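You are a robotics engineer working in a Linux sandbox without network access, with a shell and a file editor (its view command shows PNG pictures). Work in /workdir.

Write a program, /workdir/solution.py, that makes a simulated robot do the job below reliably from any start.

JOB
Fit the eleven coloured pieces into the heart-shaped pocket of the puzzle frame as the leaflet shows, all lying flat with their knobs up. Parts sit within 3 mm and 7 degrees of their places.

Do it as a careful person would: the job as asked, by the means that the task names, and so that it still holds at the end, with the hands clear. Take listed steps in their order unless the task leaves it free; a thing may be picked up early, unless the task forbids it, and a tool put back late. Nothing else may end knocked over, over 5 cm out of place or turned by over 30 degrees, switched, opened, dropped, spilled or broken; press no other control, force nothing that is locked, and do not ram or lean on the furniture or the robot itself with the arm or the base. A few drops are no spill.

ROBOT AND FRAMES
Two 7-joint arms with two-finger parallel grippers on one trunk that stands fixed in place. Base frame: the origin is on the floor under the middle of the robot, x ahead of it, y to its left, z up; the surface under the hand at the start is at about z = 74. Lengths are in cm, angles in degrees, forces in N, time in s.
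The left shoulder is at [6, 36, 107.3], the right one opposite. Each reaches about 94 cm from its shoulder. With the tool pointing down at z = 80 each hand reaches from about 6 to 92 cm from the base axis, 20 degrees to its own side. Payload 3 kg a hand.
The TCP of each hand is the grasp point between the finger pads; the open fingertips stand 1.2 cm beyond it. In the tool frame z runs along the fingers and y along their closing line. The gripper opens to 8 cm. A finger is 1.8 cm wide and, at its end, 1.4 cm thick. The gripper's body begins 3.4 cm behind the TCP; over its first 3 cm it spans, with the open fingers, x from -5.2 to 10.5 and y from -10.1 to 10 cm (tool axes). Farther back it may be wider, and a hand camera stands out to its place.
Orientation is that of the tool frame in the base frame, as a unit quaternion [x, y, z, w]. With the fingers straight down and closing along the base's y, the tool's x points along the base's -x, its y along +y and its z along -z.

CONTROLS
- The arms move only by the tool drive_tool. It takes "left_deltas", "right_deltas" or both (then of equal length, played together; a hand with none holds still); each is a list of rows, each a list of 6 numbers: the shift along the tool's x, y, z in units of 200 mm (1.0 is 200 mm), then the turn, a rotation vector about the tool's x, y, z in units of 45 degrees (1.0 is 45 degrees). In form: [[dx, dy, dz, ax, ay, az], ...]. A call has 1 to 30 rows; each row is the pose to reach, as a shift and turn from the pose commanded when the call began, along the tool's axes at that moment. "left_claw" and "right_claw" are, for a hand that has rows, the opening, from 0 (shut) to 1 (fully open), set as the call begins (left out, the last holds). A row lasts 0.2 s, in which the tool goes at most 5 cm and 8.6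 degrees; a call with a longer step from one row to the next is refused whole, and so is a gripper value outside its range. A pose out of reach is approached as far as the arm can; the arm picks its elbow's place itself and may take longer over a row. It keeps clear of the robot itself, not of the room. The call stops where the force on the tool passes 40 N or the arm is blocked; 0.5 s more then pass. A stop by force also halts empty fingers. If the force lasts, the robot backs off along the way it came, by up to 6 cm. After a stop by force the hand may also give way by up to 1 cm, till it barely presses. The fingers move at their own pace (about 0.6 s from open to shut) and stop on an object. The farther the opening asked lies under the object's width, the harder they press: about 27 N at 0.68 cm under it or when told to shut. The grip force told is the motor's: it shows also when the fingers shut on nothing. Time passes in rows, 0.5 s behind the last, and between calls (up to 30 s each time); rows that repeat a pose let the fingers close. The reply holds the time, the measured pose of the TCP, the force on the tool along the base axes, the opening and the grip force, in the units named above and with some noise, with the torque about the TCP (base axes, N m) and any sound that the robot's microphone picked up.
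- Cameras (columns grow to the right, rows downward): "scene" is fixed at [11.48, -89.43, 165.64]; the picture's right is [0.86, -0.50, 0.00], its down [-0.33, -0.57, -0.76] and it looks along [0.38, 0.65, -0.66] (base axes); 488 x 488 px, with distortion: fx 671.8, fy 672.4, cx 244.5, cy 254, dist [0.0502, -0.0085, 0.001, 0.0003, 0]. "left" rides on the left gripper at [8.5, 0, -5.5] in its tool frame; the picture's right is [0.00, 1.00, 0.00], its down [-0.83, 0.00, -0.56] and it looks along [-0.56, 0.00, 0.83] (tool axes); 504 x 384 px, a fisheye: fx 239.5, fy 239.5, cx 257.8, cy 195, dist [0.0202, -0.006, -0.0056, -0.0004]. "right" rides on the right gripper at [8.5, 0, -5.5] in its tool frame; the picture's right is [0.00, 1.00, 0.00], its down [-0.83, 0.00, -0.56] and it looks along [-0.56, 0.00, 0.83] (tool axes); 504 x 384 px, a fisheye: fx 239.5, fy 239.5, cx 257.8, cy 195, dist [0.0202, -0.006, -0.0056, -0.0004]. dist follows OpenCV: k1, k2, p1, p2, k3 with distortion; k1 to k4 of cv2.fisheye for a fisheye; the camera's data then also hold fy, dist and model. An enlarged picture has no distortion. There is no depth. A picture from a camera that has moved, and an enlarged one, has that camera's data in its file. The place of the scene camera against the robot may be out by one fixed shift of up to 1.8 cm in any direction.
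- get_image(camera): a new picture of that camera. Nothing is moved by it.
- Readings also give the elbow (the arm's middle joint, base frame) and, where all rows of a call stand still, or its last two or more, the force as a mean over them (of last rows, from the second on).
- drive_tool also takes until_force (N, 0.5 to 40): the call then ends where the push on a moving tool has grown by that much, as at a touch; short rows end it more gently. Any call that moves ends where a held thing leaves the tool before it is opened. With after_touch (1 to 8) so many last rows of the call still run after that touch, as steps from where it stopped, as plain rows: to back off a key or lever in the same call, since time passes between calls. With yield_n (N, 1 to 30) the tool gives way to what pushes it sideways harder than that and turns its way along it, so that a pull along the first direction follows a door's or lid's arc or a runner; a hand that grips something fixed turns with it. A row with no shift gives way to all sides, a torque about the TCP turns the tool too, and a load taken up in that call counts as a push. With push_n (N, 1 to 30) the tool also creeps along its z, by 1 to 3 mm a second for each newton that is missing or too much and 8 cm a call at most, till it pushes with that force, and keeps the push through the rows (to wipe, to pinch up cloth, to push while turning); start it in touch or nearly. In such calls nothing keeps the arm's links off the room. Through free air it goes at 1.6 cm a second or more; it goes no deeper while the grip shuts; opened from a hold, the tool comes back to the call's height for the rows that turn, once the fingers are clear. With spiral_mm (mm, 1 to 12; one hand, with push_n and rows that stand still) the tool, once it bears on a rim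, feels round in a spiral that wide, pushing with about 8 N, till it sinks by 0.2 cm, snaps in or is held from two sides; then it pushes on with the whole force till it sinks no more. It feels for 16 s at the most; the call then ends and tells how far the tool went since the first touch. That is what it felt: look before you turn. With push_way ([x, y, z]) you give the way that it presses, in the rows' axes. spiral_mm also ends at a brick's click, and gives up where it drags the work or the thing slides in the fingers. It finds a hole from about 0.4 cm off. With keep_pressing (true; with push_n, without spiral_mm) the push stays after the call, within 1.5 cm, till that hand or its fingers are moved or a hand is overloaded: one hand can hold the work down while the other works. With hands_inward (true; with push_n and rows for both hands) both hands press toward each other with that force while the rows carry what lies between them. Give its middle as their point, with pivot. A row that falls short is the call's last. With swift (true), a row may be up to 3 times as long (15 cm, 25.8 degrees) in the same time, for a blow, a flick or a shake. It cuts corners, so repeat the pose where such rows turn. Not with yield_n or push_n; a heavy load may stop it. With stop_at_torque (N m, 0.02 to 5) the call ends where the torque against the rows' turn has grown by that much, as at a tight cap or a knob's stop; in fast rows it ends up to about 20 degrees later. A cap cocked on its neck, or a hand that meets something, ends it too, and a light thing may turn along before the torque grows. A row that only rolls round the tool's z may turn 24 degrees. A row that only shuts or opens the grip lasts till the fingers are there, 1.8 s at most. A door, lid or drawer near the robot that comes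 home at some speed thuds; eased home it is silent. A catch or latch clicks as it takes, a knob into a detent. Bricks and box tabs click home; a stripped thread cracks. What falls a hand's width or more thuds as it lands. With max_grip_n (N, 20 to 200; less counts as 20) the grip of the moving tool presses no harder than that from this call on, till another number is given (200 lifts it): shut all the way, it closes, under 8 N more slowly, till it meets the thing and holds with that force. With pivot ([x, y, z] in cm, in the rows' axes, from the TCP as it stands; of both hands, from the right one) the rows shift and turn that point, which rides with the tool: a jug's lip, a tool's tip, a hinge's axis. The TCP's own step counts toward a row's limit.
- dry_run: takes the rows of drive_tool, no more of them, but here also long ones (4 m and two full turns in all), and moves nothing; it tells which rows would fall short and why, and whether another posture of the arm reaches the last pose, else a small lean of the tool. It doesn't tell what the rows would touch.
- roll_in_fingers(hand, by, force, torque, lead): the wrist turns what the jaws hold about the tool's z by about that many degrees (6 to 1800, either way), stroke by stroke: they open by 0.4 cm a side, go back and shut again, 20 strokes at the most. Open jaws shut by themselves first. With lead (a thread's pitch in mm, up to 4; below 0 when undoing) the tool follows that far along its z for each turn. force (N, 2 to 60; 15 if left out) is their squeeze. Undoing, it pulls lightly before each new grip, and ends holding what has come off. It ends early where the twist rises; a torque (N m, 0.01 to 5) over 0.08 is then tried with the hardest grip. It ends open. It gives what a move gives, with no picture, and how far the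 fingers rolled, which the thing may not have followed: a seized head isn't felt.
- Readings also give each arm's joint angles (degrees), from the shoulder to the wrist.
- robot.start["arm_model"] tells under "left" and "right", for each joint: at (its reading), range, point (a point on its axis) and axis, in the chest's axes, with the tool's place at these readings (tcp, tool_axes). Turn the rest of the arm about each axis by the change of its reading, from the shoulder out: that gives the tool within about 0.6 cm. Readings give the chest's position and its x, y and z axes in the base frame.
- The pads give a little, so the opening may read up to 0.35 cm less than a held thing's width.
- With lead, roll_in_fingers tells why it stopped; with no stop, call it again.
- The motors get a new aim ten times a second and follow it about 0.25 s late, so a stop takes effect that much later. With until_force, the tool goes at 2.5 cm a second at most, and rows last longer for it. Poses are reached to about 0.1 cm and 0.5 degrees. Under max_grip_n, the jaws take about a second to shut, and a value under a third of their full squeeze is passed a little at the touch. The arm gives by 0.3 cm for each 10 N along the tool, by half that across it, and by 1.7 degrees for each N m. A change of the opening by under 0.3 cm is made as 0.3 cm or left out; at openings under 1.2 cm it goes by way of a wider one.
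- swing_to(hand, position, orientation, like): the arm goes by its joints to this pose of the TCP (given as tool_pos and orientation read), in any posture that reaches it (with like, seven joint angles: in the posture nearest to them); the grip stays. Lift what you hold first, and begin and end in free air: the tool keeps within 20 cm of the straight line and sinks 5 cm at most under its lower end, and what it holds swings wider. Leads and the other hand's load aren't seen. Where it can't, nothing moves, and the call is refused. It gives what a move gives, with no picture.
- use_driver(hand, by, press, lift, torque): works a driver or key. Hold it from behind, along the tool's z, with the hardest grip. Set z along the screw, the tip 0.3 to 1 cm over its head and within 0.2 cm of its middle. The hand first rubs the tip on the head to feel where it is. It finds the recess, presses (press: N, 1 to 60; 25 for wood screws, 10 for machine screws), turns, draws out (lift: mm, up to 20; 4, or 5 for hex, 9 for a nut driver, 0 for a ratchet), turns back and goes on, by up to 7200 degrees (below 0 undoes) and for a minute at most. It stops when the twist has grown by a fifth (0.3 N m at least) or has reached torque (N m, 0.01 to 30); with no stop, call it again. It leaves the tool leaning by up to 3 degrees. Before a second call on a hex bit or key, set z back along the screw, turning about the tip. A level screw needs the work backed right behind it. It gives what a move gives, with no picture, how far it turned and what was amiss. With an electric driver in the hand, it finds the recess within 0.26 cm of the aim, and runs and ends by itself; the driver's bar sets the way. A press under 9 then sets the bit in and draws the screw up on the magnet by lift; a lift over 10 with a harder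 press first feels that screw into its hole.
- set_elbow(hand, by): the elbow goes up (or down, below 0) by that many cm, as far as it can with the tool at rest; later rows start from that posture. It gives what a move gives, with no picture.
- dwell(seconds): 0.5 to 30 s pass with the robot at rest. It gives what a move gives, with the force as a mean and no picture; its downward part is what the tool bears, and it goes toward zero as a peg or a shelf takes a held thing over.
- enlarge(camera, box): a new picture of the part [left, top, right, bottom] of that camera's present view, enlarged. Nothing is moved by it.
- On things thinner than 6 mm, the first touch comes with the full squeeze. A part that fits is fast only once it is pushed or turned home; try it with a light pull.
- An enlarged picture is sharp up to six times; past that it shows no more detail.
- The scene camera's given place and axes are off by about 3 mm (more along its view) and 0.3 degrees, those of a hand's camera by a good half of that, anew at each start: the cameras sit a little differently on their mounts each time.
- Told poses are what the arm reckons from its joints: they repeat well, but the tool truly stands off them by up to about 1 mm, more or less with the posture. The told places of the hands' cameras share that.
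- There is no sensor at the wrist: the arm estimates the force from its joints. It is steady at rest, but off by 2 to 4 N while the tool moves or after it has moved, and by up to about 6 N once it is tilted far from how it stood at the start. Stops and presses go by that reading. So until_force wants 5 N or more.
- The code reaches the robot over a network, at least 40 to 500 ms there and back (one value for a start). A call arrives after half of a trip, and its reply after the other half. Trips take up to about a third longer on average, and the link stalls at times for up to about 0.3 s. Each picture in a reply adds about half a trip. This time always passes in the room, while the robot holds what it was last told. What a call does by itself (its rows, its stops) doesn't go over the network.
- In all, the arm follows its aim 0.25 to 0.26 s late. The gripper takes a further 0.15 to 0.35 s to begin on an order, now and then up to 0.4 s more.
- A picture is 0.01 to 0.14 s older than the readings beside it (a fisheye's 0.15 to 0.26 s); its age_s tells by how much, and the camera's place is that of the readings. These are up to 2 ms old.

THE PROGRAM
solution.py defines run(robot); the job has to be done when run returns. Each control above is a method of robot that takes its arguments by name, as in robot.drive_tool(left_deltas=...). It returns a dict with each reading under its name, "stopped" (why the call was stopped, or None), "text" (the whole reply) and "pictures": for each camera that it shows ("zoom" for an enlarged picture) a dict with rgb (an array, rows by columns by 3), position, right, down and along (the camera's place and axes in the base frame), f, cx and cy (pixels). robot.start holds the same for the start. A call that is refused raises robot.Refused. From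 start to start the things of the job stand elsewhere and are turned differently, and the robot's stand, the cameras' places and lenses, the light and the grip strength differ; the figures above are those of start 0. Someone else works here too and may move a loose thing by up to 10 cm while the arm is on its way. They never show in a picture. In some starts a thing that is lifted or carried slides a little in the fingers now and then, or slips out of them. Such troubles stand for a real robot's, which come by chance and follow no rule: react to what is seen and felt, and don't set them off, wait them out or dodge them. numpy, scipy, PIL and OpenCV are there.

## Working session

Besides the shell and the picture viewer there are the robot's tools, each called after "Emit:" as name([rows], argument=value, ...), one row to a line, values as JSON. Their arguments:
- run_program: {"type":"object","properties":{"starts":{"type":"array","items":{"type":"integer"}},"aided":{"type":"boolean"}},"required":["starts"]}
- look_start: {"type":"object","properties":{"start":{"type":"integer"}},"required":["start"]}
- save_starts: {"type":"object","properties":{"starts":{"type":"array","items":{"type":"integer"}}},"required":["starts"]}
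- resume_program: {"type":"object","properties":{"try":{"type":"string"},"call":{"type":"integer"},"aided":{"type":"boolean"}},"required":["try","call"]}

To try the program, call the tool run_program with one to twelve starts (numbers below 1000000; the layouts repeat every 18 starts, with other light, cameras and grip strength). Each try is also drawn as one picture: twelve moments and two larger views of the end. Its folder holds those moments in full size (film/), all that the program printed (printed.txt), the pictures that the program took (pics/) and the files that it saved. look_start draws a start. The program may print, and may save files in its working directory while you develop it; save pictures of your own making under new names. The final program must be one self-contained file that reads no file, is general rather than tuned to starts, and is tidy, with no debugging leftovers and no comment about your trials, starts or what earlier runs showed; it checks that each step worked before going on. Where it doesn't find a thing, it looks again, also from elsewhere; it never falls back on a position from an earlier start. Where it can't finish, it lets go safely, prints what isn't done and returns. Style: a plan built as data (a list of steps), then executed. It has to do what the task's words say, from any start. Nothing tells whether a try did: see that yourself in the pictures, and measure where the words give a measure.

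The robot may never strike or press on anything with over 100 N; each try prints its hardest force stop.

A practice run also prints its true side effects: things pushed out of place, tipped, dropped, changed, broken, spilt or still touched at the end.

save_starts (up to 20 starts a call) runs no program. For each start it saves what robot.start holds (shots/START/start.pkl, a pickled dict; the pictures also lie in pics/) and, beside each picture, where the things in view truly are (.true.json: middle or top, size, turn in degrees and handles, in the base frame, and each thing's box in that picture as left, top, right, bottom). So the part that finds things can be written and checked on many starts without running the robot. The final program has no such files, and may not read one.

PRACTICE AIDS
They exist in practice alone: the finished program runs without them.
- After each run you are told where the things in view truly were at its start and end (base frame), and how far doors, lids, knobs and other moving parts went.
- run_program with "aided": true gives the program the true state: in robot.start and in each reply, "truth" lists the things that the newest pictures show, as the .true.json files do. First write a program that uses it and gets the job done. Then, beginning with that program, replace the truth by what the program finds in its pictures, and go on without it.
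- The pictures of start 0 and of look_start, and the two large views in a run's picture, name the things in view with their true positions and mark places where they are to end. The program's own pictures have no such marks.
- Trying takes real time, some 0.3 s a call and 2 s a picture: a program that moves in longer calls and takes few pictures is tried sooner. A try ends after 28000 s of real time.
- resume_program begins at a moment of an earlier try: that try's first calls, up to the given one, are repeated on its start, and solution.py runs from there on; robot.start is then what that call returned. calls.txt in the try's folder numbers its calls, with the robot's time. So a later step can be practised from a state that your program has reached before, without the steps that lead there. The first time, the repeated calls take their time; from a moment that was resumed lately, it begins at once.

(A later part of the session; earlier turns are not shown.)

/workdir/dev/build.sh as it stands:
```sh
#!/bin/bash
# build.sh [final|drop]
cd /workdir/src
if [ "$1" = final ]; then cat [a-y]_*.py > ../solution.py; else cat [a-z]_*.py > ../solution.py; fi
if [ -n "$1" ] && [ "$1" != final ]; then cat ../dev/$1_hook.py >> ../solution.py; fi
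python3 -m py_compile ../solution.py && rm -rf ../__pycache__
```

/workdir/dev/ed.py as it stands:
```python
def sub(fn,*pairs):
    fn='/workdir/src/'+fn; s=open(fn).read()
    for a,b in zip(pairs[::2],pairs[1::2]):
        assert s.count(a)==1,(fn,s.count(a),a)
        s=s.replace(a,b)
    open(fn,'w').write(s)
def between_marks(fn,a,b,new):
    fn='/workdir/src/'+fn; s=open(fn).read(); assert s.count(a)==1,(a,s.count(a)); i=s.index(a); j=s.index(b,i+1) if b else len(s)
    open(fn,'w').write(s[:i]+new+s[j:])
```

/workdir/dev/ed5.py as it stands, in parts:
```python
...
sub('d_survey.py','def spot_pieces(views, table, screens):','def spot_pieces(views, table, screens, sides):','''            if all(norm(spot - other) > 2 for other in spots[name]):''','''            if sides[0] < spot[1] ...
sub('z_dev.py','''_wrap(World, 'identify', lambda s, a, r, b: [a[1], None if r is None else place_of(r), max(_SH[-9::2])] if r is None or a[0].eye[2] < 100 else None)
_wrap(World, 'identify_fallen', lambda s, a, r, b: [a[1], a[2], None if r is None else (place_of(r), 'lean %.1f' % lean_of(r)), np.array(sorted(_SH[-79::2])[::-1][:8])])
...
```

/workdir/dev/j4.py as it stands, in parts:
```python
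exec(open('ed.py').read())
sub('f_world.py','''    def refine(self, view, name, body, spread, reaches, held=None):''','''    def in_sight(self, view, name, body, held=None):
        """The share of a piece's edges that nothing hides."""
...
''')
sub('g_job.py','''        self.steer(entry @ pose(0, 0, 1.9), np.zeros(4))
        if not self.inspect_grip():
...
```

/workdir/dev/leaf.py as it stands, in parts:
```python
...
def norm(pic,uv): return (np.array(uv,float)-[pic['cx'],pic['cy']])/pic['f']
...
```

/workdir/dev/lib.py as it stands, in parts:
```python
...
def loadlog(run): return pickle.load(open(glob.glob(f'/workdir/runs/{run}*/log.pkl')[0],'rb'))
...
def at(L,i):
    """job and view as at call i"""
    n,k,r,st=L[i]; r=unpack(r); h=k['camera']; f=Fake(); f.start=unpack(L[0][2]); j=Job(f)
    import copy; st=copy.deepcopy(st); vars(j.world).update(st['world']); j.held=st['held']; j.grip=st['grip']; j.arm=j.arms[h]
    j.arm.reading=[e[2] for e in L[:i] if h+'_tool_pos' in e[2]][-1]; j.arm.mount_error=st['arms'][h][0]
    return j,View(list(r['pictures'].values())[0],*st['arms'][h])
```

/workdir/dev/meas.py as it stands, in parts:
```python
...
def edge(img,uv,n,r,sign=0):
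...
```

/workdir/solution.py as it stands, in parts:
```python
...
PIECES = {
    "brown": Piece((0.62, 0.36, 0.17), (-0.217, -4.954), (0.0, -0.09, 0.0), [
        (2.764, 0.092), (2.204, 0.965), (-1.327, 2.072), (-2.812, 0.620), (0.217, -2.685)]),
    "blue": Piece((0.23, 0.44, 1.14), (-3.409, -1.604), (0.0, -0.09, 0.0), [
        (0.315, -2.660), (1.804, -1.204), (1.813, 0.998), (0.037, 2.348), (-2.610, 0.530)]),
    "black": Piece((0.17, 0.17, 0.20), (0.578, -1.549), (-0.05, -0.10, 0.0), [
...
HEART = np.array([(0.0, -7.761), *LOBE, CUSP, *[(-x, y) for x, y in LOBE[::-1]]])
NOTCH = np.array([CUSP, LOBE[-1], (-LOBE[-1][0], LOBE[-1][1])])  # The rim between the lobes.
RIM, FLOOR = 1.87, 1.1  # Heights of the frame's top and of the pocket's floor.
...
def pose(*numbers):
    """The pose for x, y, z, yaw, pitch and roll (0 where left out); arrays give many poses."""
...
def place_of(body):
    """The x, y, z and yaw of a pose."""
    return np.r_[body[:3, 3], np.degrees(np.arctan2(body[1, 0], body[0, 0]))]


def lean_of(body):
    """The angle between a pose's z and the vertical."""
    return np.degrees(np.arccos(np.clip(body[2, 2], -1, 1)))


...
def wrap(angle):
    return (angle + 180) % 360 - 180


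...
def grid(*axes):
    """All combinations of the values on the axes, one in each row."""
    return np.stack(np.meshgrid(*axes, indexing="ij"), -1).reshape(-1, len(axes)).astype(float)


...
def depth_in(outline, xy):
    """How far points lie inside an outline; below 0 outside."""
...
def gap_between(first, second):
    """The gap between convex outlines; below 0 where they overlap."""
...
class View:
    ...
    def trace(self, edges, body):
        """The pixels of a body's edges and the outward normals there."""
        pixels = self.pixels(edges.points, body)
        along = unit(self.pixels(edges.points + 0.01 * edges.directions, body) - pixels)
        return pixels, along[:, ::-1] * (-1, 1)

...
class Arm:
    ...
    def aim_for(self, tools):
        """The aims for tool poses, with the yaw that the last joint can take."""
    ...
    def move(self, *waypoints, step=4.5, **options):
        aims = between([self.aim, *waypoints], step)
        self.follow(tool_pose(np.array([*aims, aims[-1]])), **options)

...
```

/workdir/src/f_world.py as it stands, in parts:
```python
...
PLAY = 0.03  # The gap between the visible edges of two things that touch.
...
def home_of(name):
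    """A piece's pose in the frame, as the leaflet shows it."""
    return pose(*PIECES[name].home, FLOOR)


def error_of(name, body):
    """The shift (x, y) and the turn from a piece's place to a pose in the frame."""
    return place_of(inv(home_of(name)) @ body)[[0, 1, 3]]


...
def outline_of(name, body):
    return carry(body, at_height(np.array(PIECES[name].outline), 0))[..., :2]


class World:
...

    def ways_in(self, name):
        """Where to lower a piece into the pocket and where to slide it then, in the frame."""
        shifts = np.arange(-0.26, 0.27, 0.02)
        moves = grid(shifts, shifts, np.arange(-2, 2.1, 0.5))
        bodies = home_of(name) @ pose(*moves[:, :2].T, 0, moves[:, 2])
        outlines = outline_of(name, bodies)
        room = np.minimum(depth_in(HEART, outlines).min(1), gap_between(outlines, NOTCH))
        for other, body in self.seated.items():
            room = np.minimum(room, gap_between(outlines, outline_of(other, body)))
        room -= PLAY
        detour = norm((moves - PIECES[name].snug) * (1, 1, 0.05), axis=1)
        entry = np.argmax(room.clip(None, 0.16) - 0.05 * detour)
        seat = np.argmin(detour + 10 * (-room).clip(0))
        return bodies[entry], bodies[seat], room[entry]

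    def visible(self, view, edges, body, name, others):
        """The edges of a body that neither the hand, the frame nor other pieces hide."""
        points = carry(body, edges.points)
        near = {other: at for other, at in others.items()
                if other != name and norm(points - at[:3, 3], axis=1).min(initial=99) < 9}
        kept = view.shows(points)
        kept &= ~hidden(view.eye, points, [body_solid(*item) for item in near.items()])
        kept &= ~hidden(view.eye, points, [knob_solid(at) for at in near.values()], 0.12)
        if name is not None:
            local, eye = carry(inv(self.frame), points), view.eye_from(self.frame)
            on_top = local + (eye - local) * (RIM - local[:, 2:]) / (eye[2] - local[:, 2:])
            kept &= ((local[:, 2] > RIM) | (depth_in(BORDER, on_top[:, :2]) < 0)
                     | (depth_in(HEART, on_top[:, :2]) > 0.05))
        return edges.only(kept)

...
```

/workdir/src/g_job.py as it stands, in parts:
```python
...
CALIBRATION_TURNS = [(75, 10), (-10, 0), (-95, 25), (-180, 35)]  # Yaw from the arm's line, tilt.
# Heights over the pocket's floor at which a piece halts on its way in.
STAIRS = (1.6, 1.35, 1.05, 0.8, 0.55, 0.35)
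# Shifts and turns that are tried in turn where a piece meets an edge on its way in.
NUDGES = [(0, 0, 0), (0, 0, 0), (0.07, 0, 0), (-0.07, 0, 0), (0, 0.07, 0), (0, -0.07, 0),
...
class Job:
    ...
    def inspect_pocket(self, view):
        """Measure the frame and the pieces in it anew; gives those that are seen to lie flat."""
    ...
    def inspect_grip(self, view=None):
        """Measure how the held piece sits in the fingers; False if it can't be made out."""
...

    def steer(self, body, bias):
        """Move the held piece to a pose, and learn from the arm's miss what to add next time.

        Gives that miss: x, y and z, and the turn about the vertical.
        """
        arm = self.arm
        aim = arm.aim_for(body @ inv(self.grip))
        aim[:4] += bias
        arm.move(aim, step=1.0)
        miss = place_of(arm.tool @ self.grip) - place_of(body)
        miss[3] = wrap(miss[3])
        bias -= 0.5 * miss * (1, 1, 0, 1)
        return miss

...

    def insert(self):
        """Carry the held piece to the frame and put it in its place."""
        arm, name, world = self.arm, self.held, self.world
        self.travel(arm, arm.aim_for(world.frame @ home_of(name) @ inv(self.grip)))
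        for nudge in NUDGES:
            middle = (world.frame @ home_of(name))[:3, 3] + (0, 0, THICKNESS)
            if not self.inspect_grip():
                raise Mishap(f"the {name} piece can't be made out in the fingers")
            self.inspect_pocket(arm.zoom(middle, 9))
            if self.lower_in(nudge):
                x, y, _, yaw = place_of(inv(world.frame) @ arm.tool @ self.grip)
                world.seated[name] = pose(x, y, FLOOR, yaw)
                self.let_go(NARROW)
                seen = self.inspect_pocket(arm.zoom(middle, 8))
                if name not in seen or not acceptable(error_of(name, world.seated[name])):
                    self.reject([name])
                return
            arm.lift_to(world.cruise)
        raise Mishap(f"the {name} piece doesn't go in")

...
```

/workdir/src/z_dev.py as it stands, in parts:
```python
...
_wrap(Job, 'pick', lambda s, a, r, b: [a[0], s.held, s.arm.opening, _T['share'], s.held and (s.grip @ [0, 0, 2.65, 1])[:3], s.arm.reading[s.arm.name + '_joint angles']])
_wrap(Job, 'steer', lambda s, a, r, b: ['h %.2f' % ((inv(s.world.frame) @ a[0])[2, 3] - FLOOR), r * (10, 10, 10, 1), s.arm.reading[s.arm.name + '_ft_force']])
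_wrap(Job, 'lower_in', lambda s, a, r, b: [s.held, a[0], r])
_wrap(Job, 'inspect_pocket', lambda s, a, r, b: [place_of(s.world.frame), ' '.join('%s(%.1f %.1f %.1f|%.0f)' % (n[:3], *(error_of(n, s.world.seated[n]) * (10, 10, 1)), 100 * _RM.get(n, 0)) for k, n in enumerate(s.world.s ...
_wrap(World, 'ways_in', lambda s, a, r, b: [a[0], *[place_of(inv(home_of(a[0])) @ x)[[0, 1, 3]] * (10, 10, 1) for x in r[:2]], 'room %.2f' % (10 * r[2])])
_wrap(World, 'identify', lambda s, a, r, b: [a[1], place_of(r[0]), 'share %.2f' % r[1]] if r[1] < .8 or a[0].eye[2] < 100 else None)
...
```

```bash
cd /workdir/dev; cp -r ../src src_021; ./build.sh final; cp ../solution.py good_021.py; cat > j7.py <<'E'
exec(open('ed.py').read())
between_marks('f_world.py','    def ways_in(self, name):','    def visible(','''    def ways_in(self, name):
        """Three poses in the frame for a piece: to enter among the others, pass the rim and lie.

        The others stand higher than the rim, so the piece can edge them aside before it passes.
        """
        shifts = np.arange(-0.26, 0.27, 0.02)
        moves = grid(shifts, shifts, np.arange(-2, 2.1, 0.5))
        bodies = home_of(name) @ pose(*moves[:, :2].T, 0, moves[:, 2])
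        outlines = outline_of(name, bodies)
        to_rim = np.minimum(depth_in(HEART, outlines).min(1), gap_between(outlines, NOTCH)) - PLAY
        to_others = np.full(len(moves), 0.16)
        for other, body in self.seated.items():
            to_others = np.minimum(to_others, gap_between(outlines, outline_of(other, body)) - PLAY)
        room = np.minimum(to_rim, to_others)
        detour = norm((moves - PIECES[name].snug) * (1, 1, 0.05), axis=1)
        entry = np.argmax(room + 3 * to_others.clip(None, 0.1) - 0.05 * detour)
        passage = np.argmax(room + 3 * to_rim.clip(None, 0.07) - 0.05 * detour)
        seat = np.argmin(detour + 10 * (-room).clip(0))
        return bodies[[entry, passage, seat]]

''')
between_marks('g_job.py','    def steer(self, body, bias):','    def insert(self):','''    def steer(self, body, height, bias=0):
        """Move the held piece to a height over a pose; gives the arm's miss in x, y, z and yaw."""
        arm, goal = self.arm, body @ pose(0, 0, height)
        aim = arm.aim_for(goal @ inv(self.grip))
        aim[:4] += bias
        arm.move(aim, step=1.0)
        miss = place_of(arm.tool @ self.grip) - place_of(goal)
        return np.r_[miss[:3], wrap(miss[3])]

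    def lower_in(self, nudge):
        """Lower the held piece into its gap in small steps; False if it meets an edge."""
        arm, world = self.arm, self.world
        entry, passage, seat = world.frame @ world.ways_in(self.held)
        entry, passage = (body @ pose(*nudge[:2], 0, nudge[2]) for body in (entry, passage))
        bias = -self.steer(entry, 1.9) * (0, 0, 1, 0)
        if not self.inspect_grip():
            return False
        for height in (1.6, 1.35, 1.35, 1.35, 1.35):  # Still above the others: learn the miss.
            miss = self.steer(entry, height, bias)
            if height < 1.6 and norm(miss[:2]) + 0.05 * abs(miss[3]) < 0.05:
                break
            bias -= 0.5 * miss * (1, 1, 0, 1)
        stairs = [(entry, 1.1), (entry, 0.9), (passage, 0.9), (passage, 0.6), (passage, 0.35)]
        for body, height in stairs:
            miss = self.steer(body, height, bias)
            if miss[2] > 0.16:
                return False
        bias[2] -= miss[2]
        self.inspect_grip()
        body = inv(passage) @ arm.tool @ self.grip
        if lean_of(body) > 3 or body[2, 3] > height + 0.2:
            return False
        for height in (0.15, 0.05):
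            self.steer(seat, height, bias)
        return True

''')
sub('g_job.py','''# Heights over the pocket's floor at which a piece halts on its way in.
STAIRS = (1.6, 1.35, 1.05, 0.8, 0.55, 0.35)
''','')
sub('z_dev.py',"""['h %.2f' % ((inv(s.world.frame) @ a[0])[2, 3] - FLOOR), r""","""['h %.2f' % a[1], r""",
"""for x in r[:2]], 'room %.2f' % (10 * r[2])])""","""for x in r], 'gaps', *['%.1f/%.1f' % _gaps(s, a[0], x) for x in r], 'room %.2f' % min(_gaps(s, a[0], r[1]))])
def _gaps(w, n, b):
    o = outline_of(n, b)
    return 10 * (min(depth_in(HEART, o).min(), gap_between(o, NOTCH)) - PLAY), 10 * (min([gap_between(o, outline_of(k, v)) for k, v in w.seated.items()] + [1]) - PLAY)""")
E
python3 j7.py; ./build.sh; cat > j8.py <<'E'
exec(open('lib.py').read())
import re
def _gaps(w, n, b):
    o = outline_of(n, b)
    return 10 * (min(depth_in(HEART, o).min(), gap_between(o, NOTCH)) - PLAY), 10 * (min([gap_between(o, outline_of(k, v)) for k, v in w.seated.items()] + [1]) - PLAY)
np.set_printoptions(precision=1)
for run in ('021_start76','021_start96','021_start69'):
    L=loadlog(run); done=set()
    for i,n in re.findall(r'#(\d+) ways_in (\w+)',open(f'/workdir/runs/{run}/trace.txt').read()):
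        if n in done: continue
        done.add(n); j,v=at(L,int(i)); j.inspect_pocket(v); r=j.world.ways_in(n)
        print('%-7s'%n,*[error_of(n,x)*(10,10,1) for x in r],*['%.1f/%.1f'%_gaps(j.world,n,x) for x in r])
E
python3 j8.py
```

```text
brown   [-0.   1.6  0. ] [-0.   1.6  0. ] [-0.  -0.6  0. ] 1.6/9.7 1.6/9.7 0.1/9.7
blue    [0.4 1.2 0. ] [0.4 1.2 0. ] [ 0.2 -0.8  0. ] 1.6/1.7 1.6/1.7 0.1/0.4
black   [1.2 0.6 0. ] [1.2 0.6 0. ] [-0.2 -0.8  0. ] 10.8/1.7 10.8/1.7 10.9/0.0
pink    [1.4 2.6 0. ] [1.4 2.6 0. ] [-0.2 -0.8  0. ] 1.2/1.3 1.2/1.3 0.1/0.1
orange  [1.  1.2 0. ] [1.  1.2 0. ] [ 0.2 -1.   0. ] 1.6/1.7 1.6/1.7 -0.0/0.3
white   [2.6 1.4 0. ] [2.6 1.4 0. ] [ 1.  -0.6  0. ] 16.7/1.6 16.7/1.6 18.1/0.0
green   [2.6 2.6 1. ] [1.2 2.6 2. ] [1.8 2.2 2. ] -0.8/0.9 0.7/-0.6 0.0/0.0
purple  [1.4 2.6 2. ] [-1.  0.  2.] [0.4 1.2 2. ] -2.2/1.0 0.7/-2.4 -0.7/-0.7
teal    [ 1.4 -0.2 -1.5] [ 1.2 -0.4 -1. ] [-0.2 -0.4  0.5] 0.8/1.0 0.9/0.9 0.0/0.8
yellow  [-0.4  0.2  0.5] [ 0.  -0.4  0.5] [ 0.  -0.6  0. ] 0.1/1.0 0.8/0.3 0.9/0.1
red     [ 0.6 -0.6  0. ] [ 0.4 -0.8  0. ] [0.2 0.  0. ] 0.4/0.6 0.7/0.3 0.4/0.2
brown   [-0.   1.6  0. ] [-0.   1.6  0. ] [-0.  -0.6  0. ] 1.6/9.7 1.6/9.7 0.1/9.7
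blue    [0.2 1.4 0. ] [0.2 1.4 0. ] [ 0.2 -0.8  0. ] 1.6/1.7 1.6/1.7 0.1/0.1
black   [1.6 0.  0. ] [1.6 0.  0. ] [-0. -1.  0.] 10.1/1.7 10.1/1.7 10.6/0.1
pink    [1.2 2.6 0. ] [1.2 2.6 0. ] [-0.4 -1.   0. ] 1.4/1.3 1.4/1.3 0.1/0.1
orange  [1.  1.2 0. ] [1.  1.2 0. ] [ 0.2 -1.   0. ] 1.6/1.7 1.6/1.7 -0.0/0.3
white   [1.6 0.6 0. ] [1.6 0.6 0. ] [ 0.2 -0.6  0. ] 17.1/1.6 17.1/1.6 17.8/0.1
green   [1.2 2.6 2. ] [1.  2.6 2. ] [0.4 0.2 0. ] 0.7/1.1 0.9/0.9 0.2/0.0
purple  [1.6 1.4 0. ] [-0.6 -0.8  0. ] [ 1.   0.  -0.5] -1.7/1.0 0.7/-2.0 -0.4/-0.5
teal    [ 1.  -0.8  0. ] [ 1.  -0.8  0. ] [-0.2 -0.4  0.5] 1.0/1.0 1.0/1.0 0.0/1.5
yellow  [-0.2  0.8  0. ] [ 0.2 -0.2 -0.5] [ 0.  -0.4 -0.5] -0.3/1.0 0.7/0.2 0.7/0.1
red     [0.4 0.  0.5] [ 0.  -0.6  0.5] [0. 0. 0.] 0.1/0.7 0.8/0.3 0.5/0.1
brown   [-0.   1.6  0. ] [-0.   1.6  0. ] [-0.  -0.6  0. ] 1.6/9.7 1.6/9.7 0.1/9.7
blue    [0.2 1.4 0. ] [0.2 1.4 0. ] [ 0.2 -0.8  0. ] 1.6/1.9 1.6/1.9 0.1/0.3
black   [1.8 0.4 0. ] [1.8 0.4 0. ] [ 0.2 -0.6  0. ] 10.3/1.6 10.3/1.6 10.8/0.2
pink    [2.  2.6 0. ] [1.8 2.6 0. ] [0.8 0.2 0. ] 0.8/1.1 0.9/0.9 0.1/0.1
orange  [1. 1. 0.] [1. 1. 0.] [ 0.2 -1.   0. ] 1.6/1.6 1.6/1.6 -0.0/0.4
white   [1.4 1.  0. ] [1.4 1.  0. ] [-0.  -0.6  0. ] 16.7/1.6 16.7/1.6 17.7/0.1
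green   [1.2 2.6 2. ] [1.  2.6 2. ] [0.2 0.  0. ] 0.7/1.0 0.9/0.8 0.3/0.0
purple  [0.8 0.4 0.5] [-0.6 -0.6  0.5] [ 0.4 -0.4  0. ] -0.5/1.1 0.7/-0.5 0.0/0.1
teal    [0.  0.2 0. ] [ 1.  -0.2 -1. ] [-0.2 -0.4  0.5] 0.1/1.0 0.7/0.3 0.0/0.3
yellow  [-0.2  0.2  0. ] [ 0.2 -0.2  0. ] [ 0.2 -0.6  0. ] 0.2/1.0 0.7/0.4 1.0/0.1
red     [-0.2  0.8  1. ] [-0.2 -0.2  0. ] [0. 0. 0.] -0.1/0.7 0.7/0.0 0.5/0.3
```

```bash
cd /workdir/dev; cat > stress_hook.py <<'E'

_rng = np.random.default_rng()
for _n in ('brown', 'blue', 'black', 'pink', 'orange', 'white', 'green', 'purple', 'teal', 'yellow'):
    PIECES[_n] = PIECES[_n]._replace(snug=(_rng.uniform(-.1, .1), _rng.uniform(-.02, .1), _rng.uniform(-1.5, 1.5)))
E
./build.sh stress; tail -5 ../solution.py
```

```text
        print('real %.0f s, cpu %.0f s' % (_time.time() - t, _time.process_time()), {k: round(v, 1) for k, v in _T.items()})

_rng = np.random.default_rng()
for _n in ('brown', 'blue', 'black', 'pink', 'orange', 'white', 'green', 'purple', 'teal', 'yellow'):
    PIECES[_n] = PIECES[_n]._replace(snug=(_rng.uniform(-.1, .1), _rng.uniform(-.02, .1), _rng.uniform(-1.5, 1.5)))
```

Emit:
run_program(starts=[76,70,71,74,78,80], aided=true)

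```text
start 76: the program ran to its end; ended at 461 s after 355 calls; force stops 0; side effects: none; picture: runs/022_start76/film.png
truly, at the start (base frame, cm): puzzle frame middle [69.5, -8.7, 74.9], turned -73.0 degrees; puzzle piece middle [73.7, 11.5, 75.5], turned 0.0 degrees; puzzle piece middle [75.5, -36.0, 75.5], turned 146.0 degrees; puzzle piece middle [61.7, 10.9, 75.5], turned 172.0 degrees; puzzle piece middle [63.0, -39.4, 75.5], turned -37.0 degrees; puzzle piece middle [48.6, -33.8, 75.5], turned 142.0 degrees; puzzle piece middle [47.2, -24.0, 75.5], turned 175.0 degrees; puzzle piece middle [50.1, 6.6, 75.5], turned -31.0 degrees; puzzle piece middle [60.4, -26.0, 75.5], turned 93.0 degrees; puzzle piece middle [51.7, 24.5, 75.5], turned -84.0 degrees; puzzle piece middle [80.4, 29.9, 75.5], turned 30.0 degrees; puzzle piece middle [47.4, 16.4, 75.5], turned -42.0 degrees
truly, at the end (base frame, cm): puzzle frame middle [69.5, -8.7, 74.9], turned -73.0 degrees; puzzle piece middle [74.1, -5.0, 76.6], turned -73.0 degrees; puzzle piece middle [75.2, -9.7, 76.6], turned -73.0 degrees; puzzle piece middle [73.3, -1.2, 76.6], turned -73.0 degrees; puzzle piece middle [75.9, -13.6, 76.6], turned -74.0 degrees; puzzle piece middle [69.1, -2.7, 76.6], turned -74.0 degrees; puzzle piece middle [72.3, -13.1, 76.6], turned -73.0 degrees; puzzle piece middle [71.0, -7.6, 76.6], turned -73.0 degrees; puzzle piece middle [66.7, -5.6, 76.6], turned -74.0 degrees; puzzle piece middle [68.3, -13.4, 76.6], turned -74.0 degrees; puzzle piece middle [68.1, -9.6, 76.6], turned -73.0 degrees; puzzle piece middle [64.3, -10.0, 76.6], turned -74.0 degrees
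brown: 0.7 mm and 0.6 degrees off
blue: 0.8 mm and 0.1 degrees off
black: 1.3 mm and 1.2 degrees off
pink: 0.8 mm and 0.5 degrees off
orange: 0.6 mm and 0.5 degrees off
white: 0.8 mm and 0.8 degrees off
green: 0.2 mm and 0.5 degrees off
purple: 0.6 mm and 0.3 degrees off
teal: 0.2 mm and 0.3 degrees off
yellow: 1.0 mm and 0.3 degrees off
red: 0.8 mm and 1.0 degrees off
All eleven pieces lie in their places.
real 669 s, cpu 30 s {'clock': 461.1, 'n': 355, 'elbowleft': 37.2, 'lowleft': 108.1, 'elbowright': 37.2, 'lowright': 116.0, 'share': 0.9}

start 70: the program ran to its end; ended at 575 s after 409 calls; force stops 0; side effects: none; picture: runs/022_start70/film.png
truly, at the start (base frame, cm): puzzle frame middle [63.9, -10.9, 74.9], turned -92.0 degrees; puzzle piece middle [92.4, 18.7, 75.5], turned 121.0 degrees; puzzle piece middle [80.0, -38.6, 75.5], turned -178.0 degrees; puzzle piece middle [56.1, 5.4, 75.5], turned 41.0 degrees; puzzle piece middle [70.0, -31.1, 75.5], turned -178.0 degrees; puzzle piece middle [78.1, -30.1, 75.5], turned -109.0 degrees; puzzle piece middle [59.7, -34.7, 75.5], turned -77.0 degrees; puzzle piece middle [47.6, -2.8, 75.5], turned 114.0 degrees; puzzle piece middle [41.5, -34.7, 75.5], turned 141.0 degrees; puzzle piece middle [57.0, 20.0, 75.5], turned -169.0 degrees; puzzle piece middle [77.9, 13.2, 75.5], turned -179.0 degrees; puzzle piece middle [64.8, 9.6, 75.5], turned -80.0 degrees
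truly, at the end (base frame, cm): puzzle frame middle [63.9, -10.9, 74.9], turned -92.0 degrees; puzzle piece middle [69.4, -8.9, 76.6], turned -92.0 degrees; puzzle piece middle [68.9, -13.6, 76.6], turned -92.0 degrees; puzzle piece middle [70.0, -4.9, 76.6], turned -94.0 degrees; puzzle piece middle [68.4, -17.5, 76.6], turned -92.0 degrees; puzzle piece middle [65.5, -4.9, 76.6], turned -93.0 degrees; puzzle piece middle [65.1, -15.8, 76.6], turned -93.0 degrees; puzzle piece middle [65.6, -10.1, 76.6], turned -92.0 degrees; puzzle piece middle [62.3, -6.9, 76.6], turned -92.0 degrees; puzzle piece middle [61.2, -14.9, 76.6], turned -93.0 degrees; puzzle piece middle [62.3, -11.1, 76.6], turned -92.0 degrees; puzzle piece middle [58.7, -10.3, 76.6], turned -92.0 degrees
fit blue: the blue piece isn't in the fingers as it should be
brown: 0.4 mm and 0.0 degrees off
blue: 0.6 mm and 0.2 degrees off
black: 1.8 mm and 0.6 degrees off
pink: 0.7 mm and 0.3 degrees off
orange: 0.2 mm and 0.9 degrees off
white: 0.5 mm and 0.1 degrees off
green: 1.0 mm and 0.7 degrees off
purple: 0.5 mm and 0.1 degrees off
teal: 0.8 mm and 1.5 degrees off
yellow: 1.2 mm and 0.2 degrees off
red: 0.9 mm and 0.1 degrees off
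All eleven pieces lie in their places.
real 793 s, cpu 44 s {'clock': 574.5, 'n': 409, 'elbowleft': 37.2, 'lowleft': 104.8, 'elbowright': 37.2, 'lowright': 114.3, 'share': 0.7}

start 71: the program ran to its end; ended at 630 s after 448 calls; force stops 0; side effects: none; picture: runs/022_start71/film.png
truly, at the start (base frame, cm): puzzle frame middle [64.4, -7.2, 74.9], turned -81.0 degrees; puzzle piece middle [52.3, 17.6, 75.5], turned 82.0 degrees; puzzle piece middle [44.0, -40.2, 75.5], turned -92.0 degrees; puzzle piece middle [43.5, -13.1, 75.5], turned -104.0 degrees; puzzle piece middle [63.8, -45.3, 75.5], turned -165.0 degrees; puzzle piece middle [77.5, -31.7, 75.5], turned -22.0 degrees; puzzle piece middle [60.6, -27.5, 75.5], turned -2.0 degrees; puzzle piece middle [54.8, 26.3, 75.5], turned -92.0 degrees; puzzle piece middle [52.9, -29.2, 75.5], turned -100.0 degrees; puzzle piece middle [57.9, 9.3, 75.5], turned 172.0 degrees; puzzle piece middle [74.6, 14.7, 75.5], turned 59.0 degrees; puzzle piece middle [74.2, 32.3, 75.5], turned 132.0 degrees; leaflet middle [94.1, -5.2, 87.3], turned -95.0 degrees
truly, at the end (base frame, cm): puzzle frame middle [64.4, -7.2, 74.9], turned -81.0 degrees; puzzle piece middle [69.5, -4.0, 76.6], turned -80.0 degrees; puzzle piece middle [70.0, -8.8, 76.6], turned -81.0 degrees; puzzle piece middle [69.2, -0.1, 76.6], turned -81.0 degrees; puzzle piece middle [70.2, -12.8, 76.6], turned -81.0 degrees; puzzle piece middle [64.9, -1.1, 76.6], turned -81.0 degrees; puzzle piece middle [66.6, -11.8, 76.6], turned -81.0 degrees; puzzle piece middle [66.1, -6.1, 76.6], turned -82.0 degrees; puzzle piece middle [62.1, -3.7, 76.6], turned -81.0 degrees; puzzle piece middle [62.6, -11.7, 76.6], turned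 -81.0 degrees; puzzle piece middle [63.1, -7.8, 76.6], turned -81.0 degrees; puzzle piece middle [59.3, -7.8, 76.6], turned -80.0 degrees
fit pink: the pink piece isn't where it was
fit green: the right hand stopped short: stopped in row 6 (right hand): the held thing left the tool; the commanded pose is now the measured one
fit red: the right hand stopped short: stopped in row 9 (right hand): the held thing left the tool; the commanded pose is now the measured one
brown: 1.0 mm and 0.1 degrees off
blue: 0.9 mm and 0.1 degrees off
black: 1.8 mm and 0.9 degrees off
pink: 1.0 mm and 0.2 degrees off
orange: 0.5 mm and 1.0 degrees off
white: 0.8 mm and 0.7 degrees off
green: 1.2 mm and 0.3 degrees off
purple: 0.2 mm and 0.6 degrees off
teal: 0.8 mm and 0.2 degrees off
yellow: 0.7 mm and 0.1 degrees off
red: 1.3 mm and 0.0 degrees off
All eleven pieces lie in their places.
real 820 s, cpu 46 s {'clock': 630.1, 'n': 448, 'elbowleft': 37.3, 'lowleft': 118.0, 'elbowright': 39.2, 'lowright': 114.4, 'share': 0.9}

start 74: the program ran to its end; ended at 733 s after 468 calls; force stops 0; side effects: none; picture: runs/022_start74/film.png
truly, at the start (base frame, cm): puzzle frame middle [72.9, -2.6, 74.9], turned -73.0 degrees; puzzle piece middle [70.4, 35.0, 75.5], turned -50.0 degrees; puzzle piece middle [73.9, -27.7, 75.5], turned -95.0 degrees; puzzle piece middle [58.0, 42.0, 75.5], turned 74.0 degrees; puzzle piece middle [45.5, -26.5, 75.5], turned 68.0 degrees; puzzle piece middle [78.7, -20.5, 75.5], turned -74.0 degrees; puzzle piece middle [76.3, -41.8, 75.5], turned 65.0 degrees; puzzle piece middle [68.1, 18.6, 75.5], turned -1.0 degrees; puzzle piece middle [53.7, -9.3, 75.5], turned -94.0 degrees; puzzle piece middle [47.3, 32.5, 75.5], turned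 -33.0 degrees; puzzle piece middle [72.6, 25.6, 75.5], turned 145.0 degrees; puzzle piece middle [86.4, 31.2, 75.5], turned 74.0 degrees
truly, at the end (base frame, cm): puzzle frame middle [72.9, -2.6, 74.9], turned -73.0 degrees; puzzle piece middle [77.6, 1.2, 76.6], turned -73.0 degrees; puzzle piece middle [78.7, -3.5, 76.6], turned -73.0 degrees; puzzle piece middle [76.6, 5.0, 76.6], turned -72.0 degrees; puzzle piece middle [79.4, -7.5, 76.6], turned -73.0 degrees; puzzle piece middle [72.5, 3.5, 76.6], turned -74.0 degrees; puzzle piece middle [75.8, -7.0, 76.6], turned -72.0 degrees; puzzle piece middle [74.4, -1.3, 76.6], turned -74.0 degrees; puzzle piece middle [70.2, 0.5, 76.6], turned -74.0 degrees; puzzle piece middle [71.8, -7.4, 76.6], turned -72.0 degrees; puzzle piece middle [71.7, -3.4, 76.6], turned -73.0 degrees; puzzle piece middle [67.9, -4.0, 76.6], turned -72.0 degrees
fit white: not seen lying flat and in place: white
fit green: the right hand stopped short: stopped in row 15 (right hand): the held thing left the tool; the commanded pose is now the measured one
fit red: the left hand stopped short: stopped in row 5 (left hand): the held thing left the tool; the commanded pose is now the measured one
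brown: 1.2 mm and 0.9 degrees off
blue: 0.3 mm and 0.3 degrees off
black: 2.0 mm and 0.2 degrees off
pink: 0.4 mm and 0.7 degrees off
orange: 0.6 mm and 0.8 degrees off
white: 1.0 mm and 0.5 degrees off
green: 0.3 mm and 0.7 degrees off
purple: 0.6 mm and 0.1 degrees off
teal: 0.9 mm and 1.0 degrees off
yellow: 1.1 mm and 0.1 degrees off
red: 1.6 mm and 0.9 degrees off
All eleven pieces lie in their places.
real 984 s, cpu 105 s {'clock': 732.7, 'n': 468, 'elbowleft': 37.8, 'lowleft': 108.3, 'elbowright': 43.1, 'lowright': 108.0, 'share': 0.9}

start 78: the program ran to its end; ended at 728 s after 499 calls; force stops 0; side effects: none; picture: runs/022_start78/film.png
truly, at the start (base frame, cm): puzzle frame middle [75.6, -10.1, 74.9], turned -90.0 degrees; puzzle piece middle [90.3, 12.0, 75.5], turned -40.0 degrees; puzzle piece middle [75.3, -40.9, 75.5], turned -103.0 degrees; puzzle piece middle [76.7, 18.3, 75.5], turned 78.0 degrees; puzzle piece middle [76.0, -30.0, 75.5], turned -158.0 degrees; puzzle piece middle [84.9, -37.0, 75.5], turned -139.0 degrees; puzzle piece middle [64.5, -28.3, 75.5], turned -80.0 degrees; puzzle piece middle [63.0, 9.6, 75.5], turned 163.0 degrees; puzzle piece middle [66.1, -41.1, 75.5], turned -20.0 degrees; puzzle piece middle [63.6, 24.3, 75.5], turned -59.0 degrees; puzzle piece middle [85.6, 21.4, 75.5], turned -128.0 degrees; puzzle piece middle [75.1, 31.1, 75.5], turned 89.0 degrees
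truly, at the end (base frame, cm): puzzle frame middle [75.6, -10.1, 74.9], turned -90.0 degrees; puzzle piece middle [81.2, -7.9, 76.6], turned -90.0 degrees; puzzle piece middle [80.9, -12.6, 76.6], turned -91.0 degrees; puzzle piece middle [81.5, -3.9, 76.6], turned -90.0 degrees; puzzle piece middle [80.4, -16.6, 76.6], turned -91.0 degrees; puzzle piece middle [77.0, -4.2, 76.6], turned -91.0 degrees; puzzle piece middle [77.1, -15.1, 76.6], turned -90.0 degrees; puzzle piece middle [77.4, -9.4, 76.6], turned -90.0 degrees; puzzle piece middle [74.0, -6.4, 76.6], turned -91.0 degrees; puzzle piece middle [73.2, -14.3, 76.6], turned -90.0 degrees; puzzle piece middle [74.1, -10.6, 76.6], turned -91.0 degrees; puzzle piece middle [70.4, -9.9, 76.6], turned -89.0 degrees
fit black: the black piece isn't where it was
fit white: the right hand stopped short: stopped in row 5 (right hand): the held thing left the tool; the commanded pose is now the measured one
fit teal: the left hand stopped short: stopped in row 4 (left hand): the held thing left the tool; the commanded pose is now the measured one
brown: 0.3 mm and 0.0 degrees off
blue: 1.0 mm and 0.6 degrees off
black: 1.1 mm and 1.2 degrees off
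pink: 0.7 mm and 0.0 degrees off
orange: 0.6 mm and 1.4 degrees off
white: 0.7 mm and 0.4 degrees off
green: 1.2 mm and 0.5 degrees off
purple: 0.6 mm and 0.4 degrees off
teal: 0.7 mm and 0.6 degrees off
yellow: 1.6 mm and 0.7 degrees off
red: 0.3 mm and 0.3 degrees off
All eleven pieces lie in their places.
real 1013 s, cpu 67 s {'clock': 728.4, 'n': 499, 'elbowleft': 37.4, 'lowleft': 104.9, 'elbowright': 40.4, 'lowright': 110.3, 'share': 0.8}

start 80: the program ran to its end; ended at 584 s after 391 calls; force stops 0; side effects: none; picture: runs/022_start80/film.png
truly, at the start (base frame, cm): puzzle frame middle [69.7, 2.0, 74.9], turned -104.0 degrees; puzzle piece middle [73.4, 24.8, 75.5], turned 169.0 degrees; puzzle piece middle [60.8, -21.1, 75.5], turned -97.0 degrees; puzzle piece middle [51.5, 21.3, 75.5], turned -35.0 degrees; puzzle piece middle [77.5, -16.4, 75.5], turned 25.0 degrees; puzzle piece middle [56.5, -28.9, 75.5], turned -50.0 degrees; puzzle piece middle [78.3, -25.8, 75.5], turned 52.0 degrees; puzzle piece middle [65.7, 37.3, 75.5], turned 42.0 degrees; puzzle piece middle [43.8, -26.8, 75.5], turned -47.0 degrees; puzzle piece middle [55.4, 39.1, 75.5], turned 57.0 degrees; puzzle piece middle [84.5, 38.4, 75.5], turned 8.0 degrees; puzzle piece middle [89.3, 24.2, 75.5], turned 144.0 degrees
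truly, at the end (base frame, cm): puzzle frame middle [69.7, 2.0, 74.9], turned -104.0 degrees; puzzle piece middle [75.5, 2.8, 76.6], turned -106.0 degrees; puzzle piece middle [74.1, -1.6, 76.6], turned -103.0 degrees; puzzle piece middle [76.8, 6.6, 76.6], turned -106.0 degrees; puzzle piece middle [72.8, -5.4, 76.6], turned -103.0 degrees; puzzle piece middle [72.4, 7.5, 76.6], turned -105.0 degrees; puzzle piece middle [69.9, -3.2, 76.6], turned -104.0 degrees; puzzle piece middle [71.4, 2.4, 76.6], turned -105.0 degrees; puzzle piece middle [68.9, 6.2, 76.6], turned -104.0 degrees; puzzle piece middle [66.3, -1.5, 76.6], turned -104.0 degrees; puzzle piece middle [68.1, 1.9, 76.6], turned -105.0 degrees; puzzle piece middle [64.6, 3.5, 76.6], turned -104.0 degrees
brown: 0.1 mm and 0.5 degrees off
blue: 0.5 mm and 0.0 degrees off
black: 1.0 mm and 0.1 degrees off
pink: 0.6 mm and 0.2 degrees off
orange: 0.2 mm and 1.3 degrees off
white: 0.9 mm and 1.0 degrees off
green: 0.1 mm and 0.1 degrees off
purple: 0.8 mm and 1.0 degrees off
teal: 0.9 mm and 1.7 degrees off
yellow: 1.0 mm and 0.7 degrees off
red: 1.0 mm and 1.6 degrees off
All eleven pieces lie in their places.
real 789 s, cpu 28 s {'clock': 583.9, 'n': 391, 'elbowleft': 37.1, 'lowleft': 109.4, 'elbowright': 37.1, 'lowright': 106.9, 'share': 0.9}
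```

```bash
cd /workdir; python3 dev/j6.py 022; grep -H 'lower_in.*False' runs/022_*/trace.txt | cut -c1-120; grep -h ways_in runs/022_*/trace.txt | awk '$NF<-0.5' | cut -c1-150; grep -B12 -A10 "MISHAP not seen" runs/022_start74/trace.txt | cut -c1-200
```

```text
brown   6 fails 0 off seat mean [0.03 0.4  0.07] sd [0.53 0.52 0.29] max 1.6 | placed mean [0.03 0.97 0.65] max 2.1 room med 1.60 min 1.60
blue    6 fails 0 off seat mean [ 0.15 -0.03 -0.05] sd [0.57 0.31 0.22] max 1.1 | placed mean [-0.32  0.5  -0.3 ] max 1.7 room med 1.61 min 1.39
black   6 fails 0 off seat mean [-0.13 -0.05  0.1 ] sd [0.35 0.32 0.13] max 0.8 | placed mean [-0.17  0.68  0.27] max 1.6 room med 1.62 min 1.60
pink    6 fails 0 off seat mean [-0.2   0.17 -0.1 ] sd [0.16 0.34 0.16] max 0.8 | placed mean [ 0.3   0.73 -0.35] max 1.7 room med 1.38 min 0.94
orange  6 fails 0 off seat mean [ 0.12  0.03 -0.28] sd [0.36 0.22 0.32] max 0.6 | placed mean [ 0.28  0.8  -0.7 ] max 1.6 room med 1.60 min 0.71
white   7 fails 0 off seat mean [ 0.01  0.21 -0.03] sd [0.33 0.6  0.17] max 1.2 | placed mean [-0.01  1.19 -0.03] max 2.7 room med 1.57 min 0.62
green   6 fails 0 off seat mean [-0.15 -0.03 -0.18] sd [0.39 0.29 0.28] max 0.9 | placed mean [ 0.22  0.67 -0.18] max 1.7 room med 0.98 min 0.59
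purple  6 fails 0 off seat mean [-0.53 -0.1  -0.08] sd [0.52 0.36 0.24] max 1.5 | placed mean [-0.2  -0.1   0.42] max 1.7 room med -0.86 min -1.80
teal    6 fails 0 off seat mean [ 0.33 -0.12 -0.05] sd [0.5  0.34 0.13] max 1.2 | placed mean [ 0.63  0.32 -0.72] max 1.5 room med -0.14 min -0.91
yellow  6 fails 0 off seat mean [ 0.5  -0.4   0.07] sd [0.37 0.3  0.15] max 1.2 | placed mean [0.4  0.07 0.23] max 1.2 room med -0.30 min -1.29
red     6 fails 1 off seat mean [-0.35 -0.05  0.2 ] sd [0.33 0.28 0.5 ] max 0.7 | placed mean [-0.12  0.15 -0.05] max 0.8 room med -0.40 min -0.79
1.9 67 rms [0.32 0.33 0.37 0.2 ] z mean -0.08 z max 0.8
1.6 67 rms [0.32 0.29 0.38 0.17] z mean -0.00 z max 1.0
1.35 108 rms [0.33 0.35 0.39 0.19] z mean -0.06 z max 0.8
1.1 67 rms [0.27 0.28 0.37 0.17] z mean 0.05 z max 1.0
0.9 134 rms [0.26 0.31 0.4  0.16] z mean 0.12 z max 1.2
0.6 67 rms [0.28 0.27 0.37 0.16] z mean 0.12 z max 0.9
0.35 67 rms [0.29 0.27 0.38 0.16] z mean 0.07 z max 1.4
0.15 67 rms [0.4  0.44 0.39 0.19] z mean 0.03 z max 0.7
0.05 67 rms [0.35 0.38 0.45 0.18] z mean 0.12 z max 1.2
runs/022_start80/trace.txt: 541.4 #365 lower_in red (0, 0, 0) False
 380.2 #275 ways_in purple [1.6 1.  0. ] [-0.4 -1.  -0.5] [0.8 0.  0. ] gaps -1.4/1.0 0.7/-1.6 -0.3/-0.3 room -1.60
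 420.0 #305 ways_in teal [ 0.2  1.8 -1.5] [ 1.  -0.2 -1. ] [ 0.4  0.8 -1.5] gaps -1.0/1.0 0.7/-0.9 -0.0/0.0 room -0.91
 436.4 #311 ways_in purple [0.8 0.4 0. ] [-0.4 -1.  -0.5] [ 0.2 -0.2  0.5] gaps -0.6/1.0 0.7/-0.7 0.1/0.1 room -0.69
 475.5 #340 ways_in teal [ 0.   1.6 -1. ] [ 1.  -0.2 -1. ] [ 0.2  0.6 -1. ] gaps -0.9/1.0 0.7/-0.8 0.0/0.0 room -0.85
 513.0 #369 ways_in yellow [-0.8  2.4  0. ] [ 0.2 -0.2  0. ] [-0.2  0.6  0. ] gaps -2.0/0.7 0.7/-0.7 -0.1/-0.2 room -0.65
 527.8 #326 ways_in purple [1.4 1.6 1. ] [-0.8 -0.4  1. ] [0.6 0.4 1. ] gaps -1.6/1.0 0.7/-1.8 -0.4/-0.4 room -1.80
 318.5 #248 ways_in purple [0.6 0.8 1.5] [-0.8 -0.4  1. ] [ 0.2 -0.2  0.5] gaps -0.6/1.0 0.7/-0.6 0.1/0.0 room -0.59
 445.0 #316 ways_in purple [1.  0.8 0.5] [-0.6 -0.6  0.5] [0.4 0.  0.5] gaps -0.9/1.0 0.7/-1.0 -0.1/0.0 room -0.98
 689.9 #475 ways_in red [ 1.   1.6 -0.5] [-0.6 -0.2  0. ] [0.2 0.6 0. ] gaps -1.5/0.5 0.8/-0.8 -0.1/-0.2 room -0.79
 393.1 #263 ways_in purple [1.  0.4 0. ] [-0.6 -0.8  0. ] [-0.2  0.   0.5] gaps -0.7/1.1 0.7/-0.8 0.0/0.0 room -0.75
 486.2 #328 ways_in yellow [-1.4  2.4  1. ] [-0.2 -0.6  1. ] [-0.8  0.6  1. ] gaps -2.5/0.3 0.7/-1.3 -0.6/-0.7 room -1.29
 528.7 #357 ways_in red [ 0.2 -0.4 -1.5] [ 0.2 -0.6 -1. ] [ 0.2 -0.2 -1.5] gaps 0.4/-0.7 0.7/-0.8 0.2/-0.7 room -0.78
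 543.1 #368 ways_in red [ 0.8 -0.2 -1.5] [ 0.4 -1.  -1. ] [ 0.8 -0.2 -1.5] gaps -0.0/-0.1 0.8/-0.5 -0.0/-0.1 room -0.51
 276.9 #199 steer h 1.35 [-0.45 -0.45  0.31 -0.17] [-3.0, -1.4, 0.0]
 278.4 #200 steer h 1.35 [-0.05  0.45  0.01 -0.05] [-1.8, -1.2, 0.8]
 279.8 #201 steer h 1.10 [ 0.65  0.25  0.41 -0.17] [-2.5, -0.7, 0.0]
 281.2 #202 steer h 0.90 [ 0.55 -0.65  0.11 -0.17] [-1.6, -1.5, -0.6]
 282.6 #203 steer h 0.90 [ 0.65 -0.75  0.11 -0.05] [-1.7, -1.5, -0.6]
 284.0 #204 steer h 0.60 [ 0.75 -0.35  0.51 -0.17] [-1.7, -0.3, -0.6]
 285.4 #205 steer h 0.35 [-0.35  0.05  0.41 -0.05] [-1.7, -1.7, -0.9]
 285.4 #206 inspect_grip white change [-0.    0.    0.    0.13] lean 0.1 share 0.98 
 287.1 #207 steer h 0.15 [ 0.46  0.06 -0.09  0.07] [0.7, -1.2, 0.9]
 288.5 #208 steer h 0.05 [ 0.66 -0.04  0.71  0.07] [0.8, -1.2, 3.5]
 288.5 #208 lower_in white (0, 0, 0) True
 291.5 #211 inspect_pocket [ 72.99  -2.64  73.86 -73.26] bro(1.0 1.2 1.3|98) blu(-0.0 0.4 -0.9|97) bla(-0.5 2.0 -0.1|92) pin(0.5 1.7 0.3|98) ora(-0.2 -0.2 -0.5|93) whi(-0.6 2.6 0.1|98)
 291.5 #211 MISHAP not seen lying flat and in place: white
 316.0 #222 identify white [65.4  -7.65 73.97 90.72] share 0.13
 316.0 #222 identify_fallen white [64.9  -5.73] [  67.76    1.4    78.21 -100.72] lean 147.9 share 0.40
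 339.5 #225 identify white [ 67.61 -13.16  73.96 -96.78] share 0.09
 339.5 #225 identify_fallen white [ 67.37 -13.51] [  68.39  -13.62   79.12 -137.42] lean 135.0 share 0.52
 368.6 #229 identify white [ 75.21  -0.95  73.97 101.53] share 0.43
 368.6 #229 identify_fallen white [74.67 -1.19] [ 74.74  -1.19  75.07 -73.35] lean 2.0 share 0.97
 368.6 #229 survey [ 72.99  -2.73  73.96 -73.21] [91.5  -0.5  73.96  0.  ] [-59.59  58.96] gre(77 -43 65) pur(46 -27 68) tea(59 42 74) yel(74 -28 -95) red(71 35 -50) whi(75 -1 -73)
 395.5 #232 choose_grasp white right 0.0 [74.74 -1.19 77.71 26.65 -0.   -0.  ] [74.43 -1.4  77.71 26.79 -0.   -0.  ]
 399.2 #234 identify white [ 74.69  -1.31  75.12 -73.29] share 0.88
 407.3 #239 pick white white 1.22 0.93 [-0.07  0.01  0.16] [23.6, 58.5, 5.1, 63.9, -5.1, 57.7, 2.1]
```

```bash
cd /workdir; grep -B6 -A6 "MISHAP the blue" runs/022_start70/trace.txt | cut -c1-200; python3 - <<'E'
import re,glob,numpy as np
for d in sorted(glob.glob('/workdir/runs/022_*/trace.txt')):
    for l in open(d):
        if ' steer ' in l:
            g=re.findall(r'\[([^\]]*)\]',l); m=np.array(g[0].split(),float); f=np.array(g[1].split(','),float)
            if np.hypot(*m[:2])>1.4 or np.hypot(*f[:2])>5: print(d[-17:-10],l.strip())
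E
python3 - <<'E'
exec(open('/workdir/dev/lib.py').read())
L=loadlog('022_start74')
for i,e in enumerate(L):
    r=e[2]
    if 'right_elbow' in r and r['right_elbow'][1]<-41: print(i,e[0],r['clock'],r['right_tool_pos'],r['right_elbow'],r['right_joint angles'])
E
grep survey runs/022_start74/trace.txt | cut -c1-130
```

```text
  92.2 #64 steer h 0.15 [-0.01 -0.41  0.45 -0.11] [0.9, 1.0, 2.0]
  93.6 #65 steer h 0.05 [ 0.29 -0.31  0.15 -0.11] [1.8, 0.9, 2.5]
  93.6 #65 lower_in brown (0, 0, 0) True
  96.7 #68 inspect_pocket [ 63.93 -10.81  73.94 -92.49] bro(-1.1 0.7 -0.7|94)
 102.0 #71 choose_grasp blue right 0.0 [ 40.92 -34.74  76.64  56.1   -0.    -0.  ] [ 62.48  -7.33  77.69 182.51  -0.    -0.  ]
 104.5 #73 identify blue [ 41.1  -34.55  74.03 140.91] share 0.98
 110.7 #76 MISHAP the blue piece isn't in the fingers as it should be
 122.0 #85 survey [ 63.95 -10.88  73.99 -92.48] [ 85.   -12.    73.99   4.  ] [-55.93  45.  ] blu(36 -31 146) bla(78 13 -179) pin(57 20 -169) ora(78 -31 -109) whi(48 -3 114) gre(59 -35 -77) pur(70 -31
 136.5 #90 inspect_pocket [ 63.81 -10.87  73.99 -92.57] bro(-1.2 0.8 -0.5|92)
 141.9 #93 inspect_pocket [ 63.89 -10.87  74.   -92.39] bro(-1.4 1.0 -0.3|96)
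 141.9 #94 choose_grasp blue right 0.0 [ 36.26 -30.61  76.75 -23.56   8.    -0.  ] [62.42 -7.31 77.87 97.61  8.   -0.  ]
 145.6 #96 identify blue [ 36.2  -30.64  74.06 146.56] share 0.98
 153.8 #101 pick blue blue 1.23 0.99 [-0.    0.02  0.22] [14.1, -2.6, -4.1, 167.8, 11.6, 21.8, 22.4]
start78 703.5 #486 steer h 0.15 [-1.02  1.03 -0.39 -0.15] [-4.2, 0.7, 0.8]
261 drive_tool 433.2 [76.59, -42.67, 82.55] [33.81, -43.01, 122.91] [-18.9, 47.3, 16.7, 86.8, -16.3, 48.3, -101.2]
263 drive_tool 435.6 [76.25, -42.11, 79.17] [34.59, -43.0, 121.4] [-18.2, 50.3, 16.0, 87.0, -17.3, 45.2, -100.6]
264 drive_tool 438.1 [76.26, -42.16, 76.71] [35.31, -43.1, 119.9] [-17.7, 53.1, 15.3, 85.9, -17.9, 43.4, -100.4]
265 drive_tool 439.3 [76.25, -42.17, 76.72] [35.31, -43.1, 119.9] [-17.7, 53.1, 15.3, 85.9, -17.9, 43.5, -100.4]
267 drive_tool 441.3 [76.23, -42.2, 82.56] [33.61, -42.89, 123.2] [-18.9, 46.7, 16.9, 88.1, -16.5, 47.8, -101.1]
   4.4 #16 survey [ 72.98  -2.92  74.   -73.3 ] [91.75 -0.75 74.   -1.  ] [-59.59  58.96] bro(87 31 74) blu(54 -10 -94) bla(73 26 
 368.6 #229 survey [ 72.99  -2.73  73.96 -73.21] [91.5  -0.5  73.96  0.  ] [-59.59  58.96] gre(77 -43 65) pur(46 -27 68) tea(59 42
 454.6 #277 survey [ 72.99  -2.75  73.96 -73.21] [91.5  -0.5  73.96  0.  ] [-59.59  58.96] gre(76 -19 -22) pur(46 -27 68) tea(59 4
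 670.1 #426 survey [ 72.98  -2.75  73.96 -73.21] [91.5  -0.5  73.96  0.  ] [-59.59  58.96] red(70 35 -56)
```

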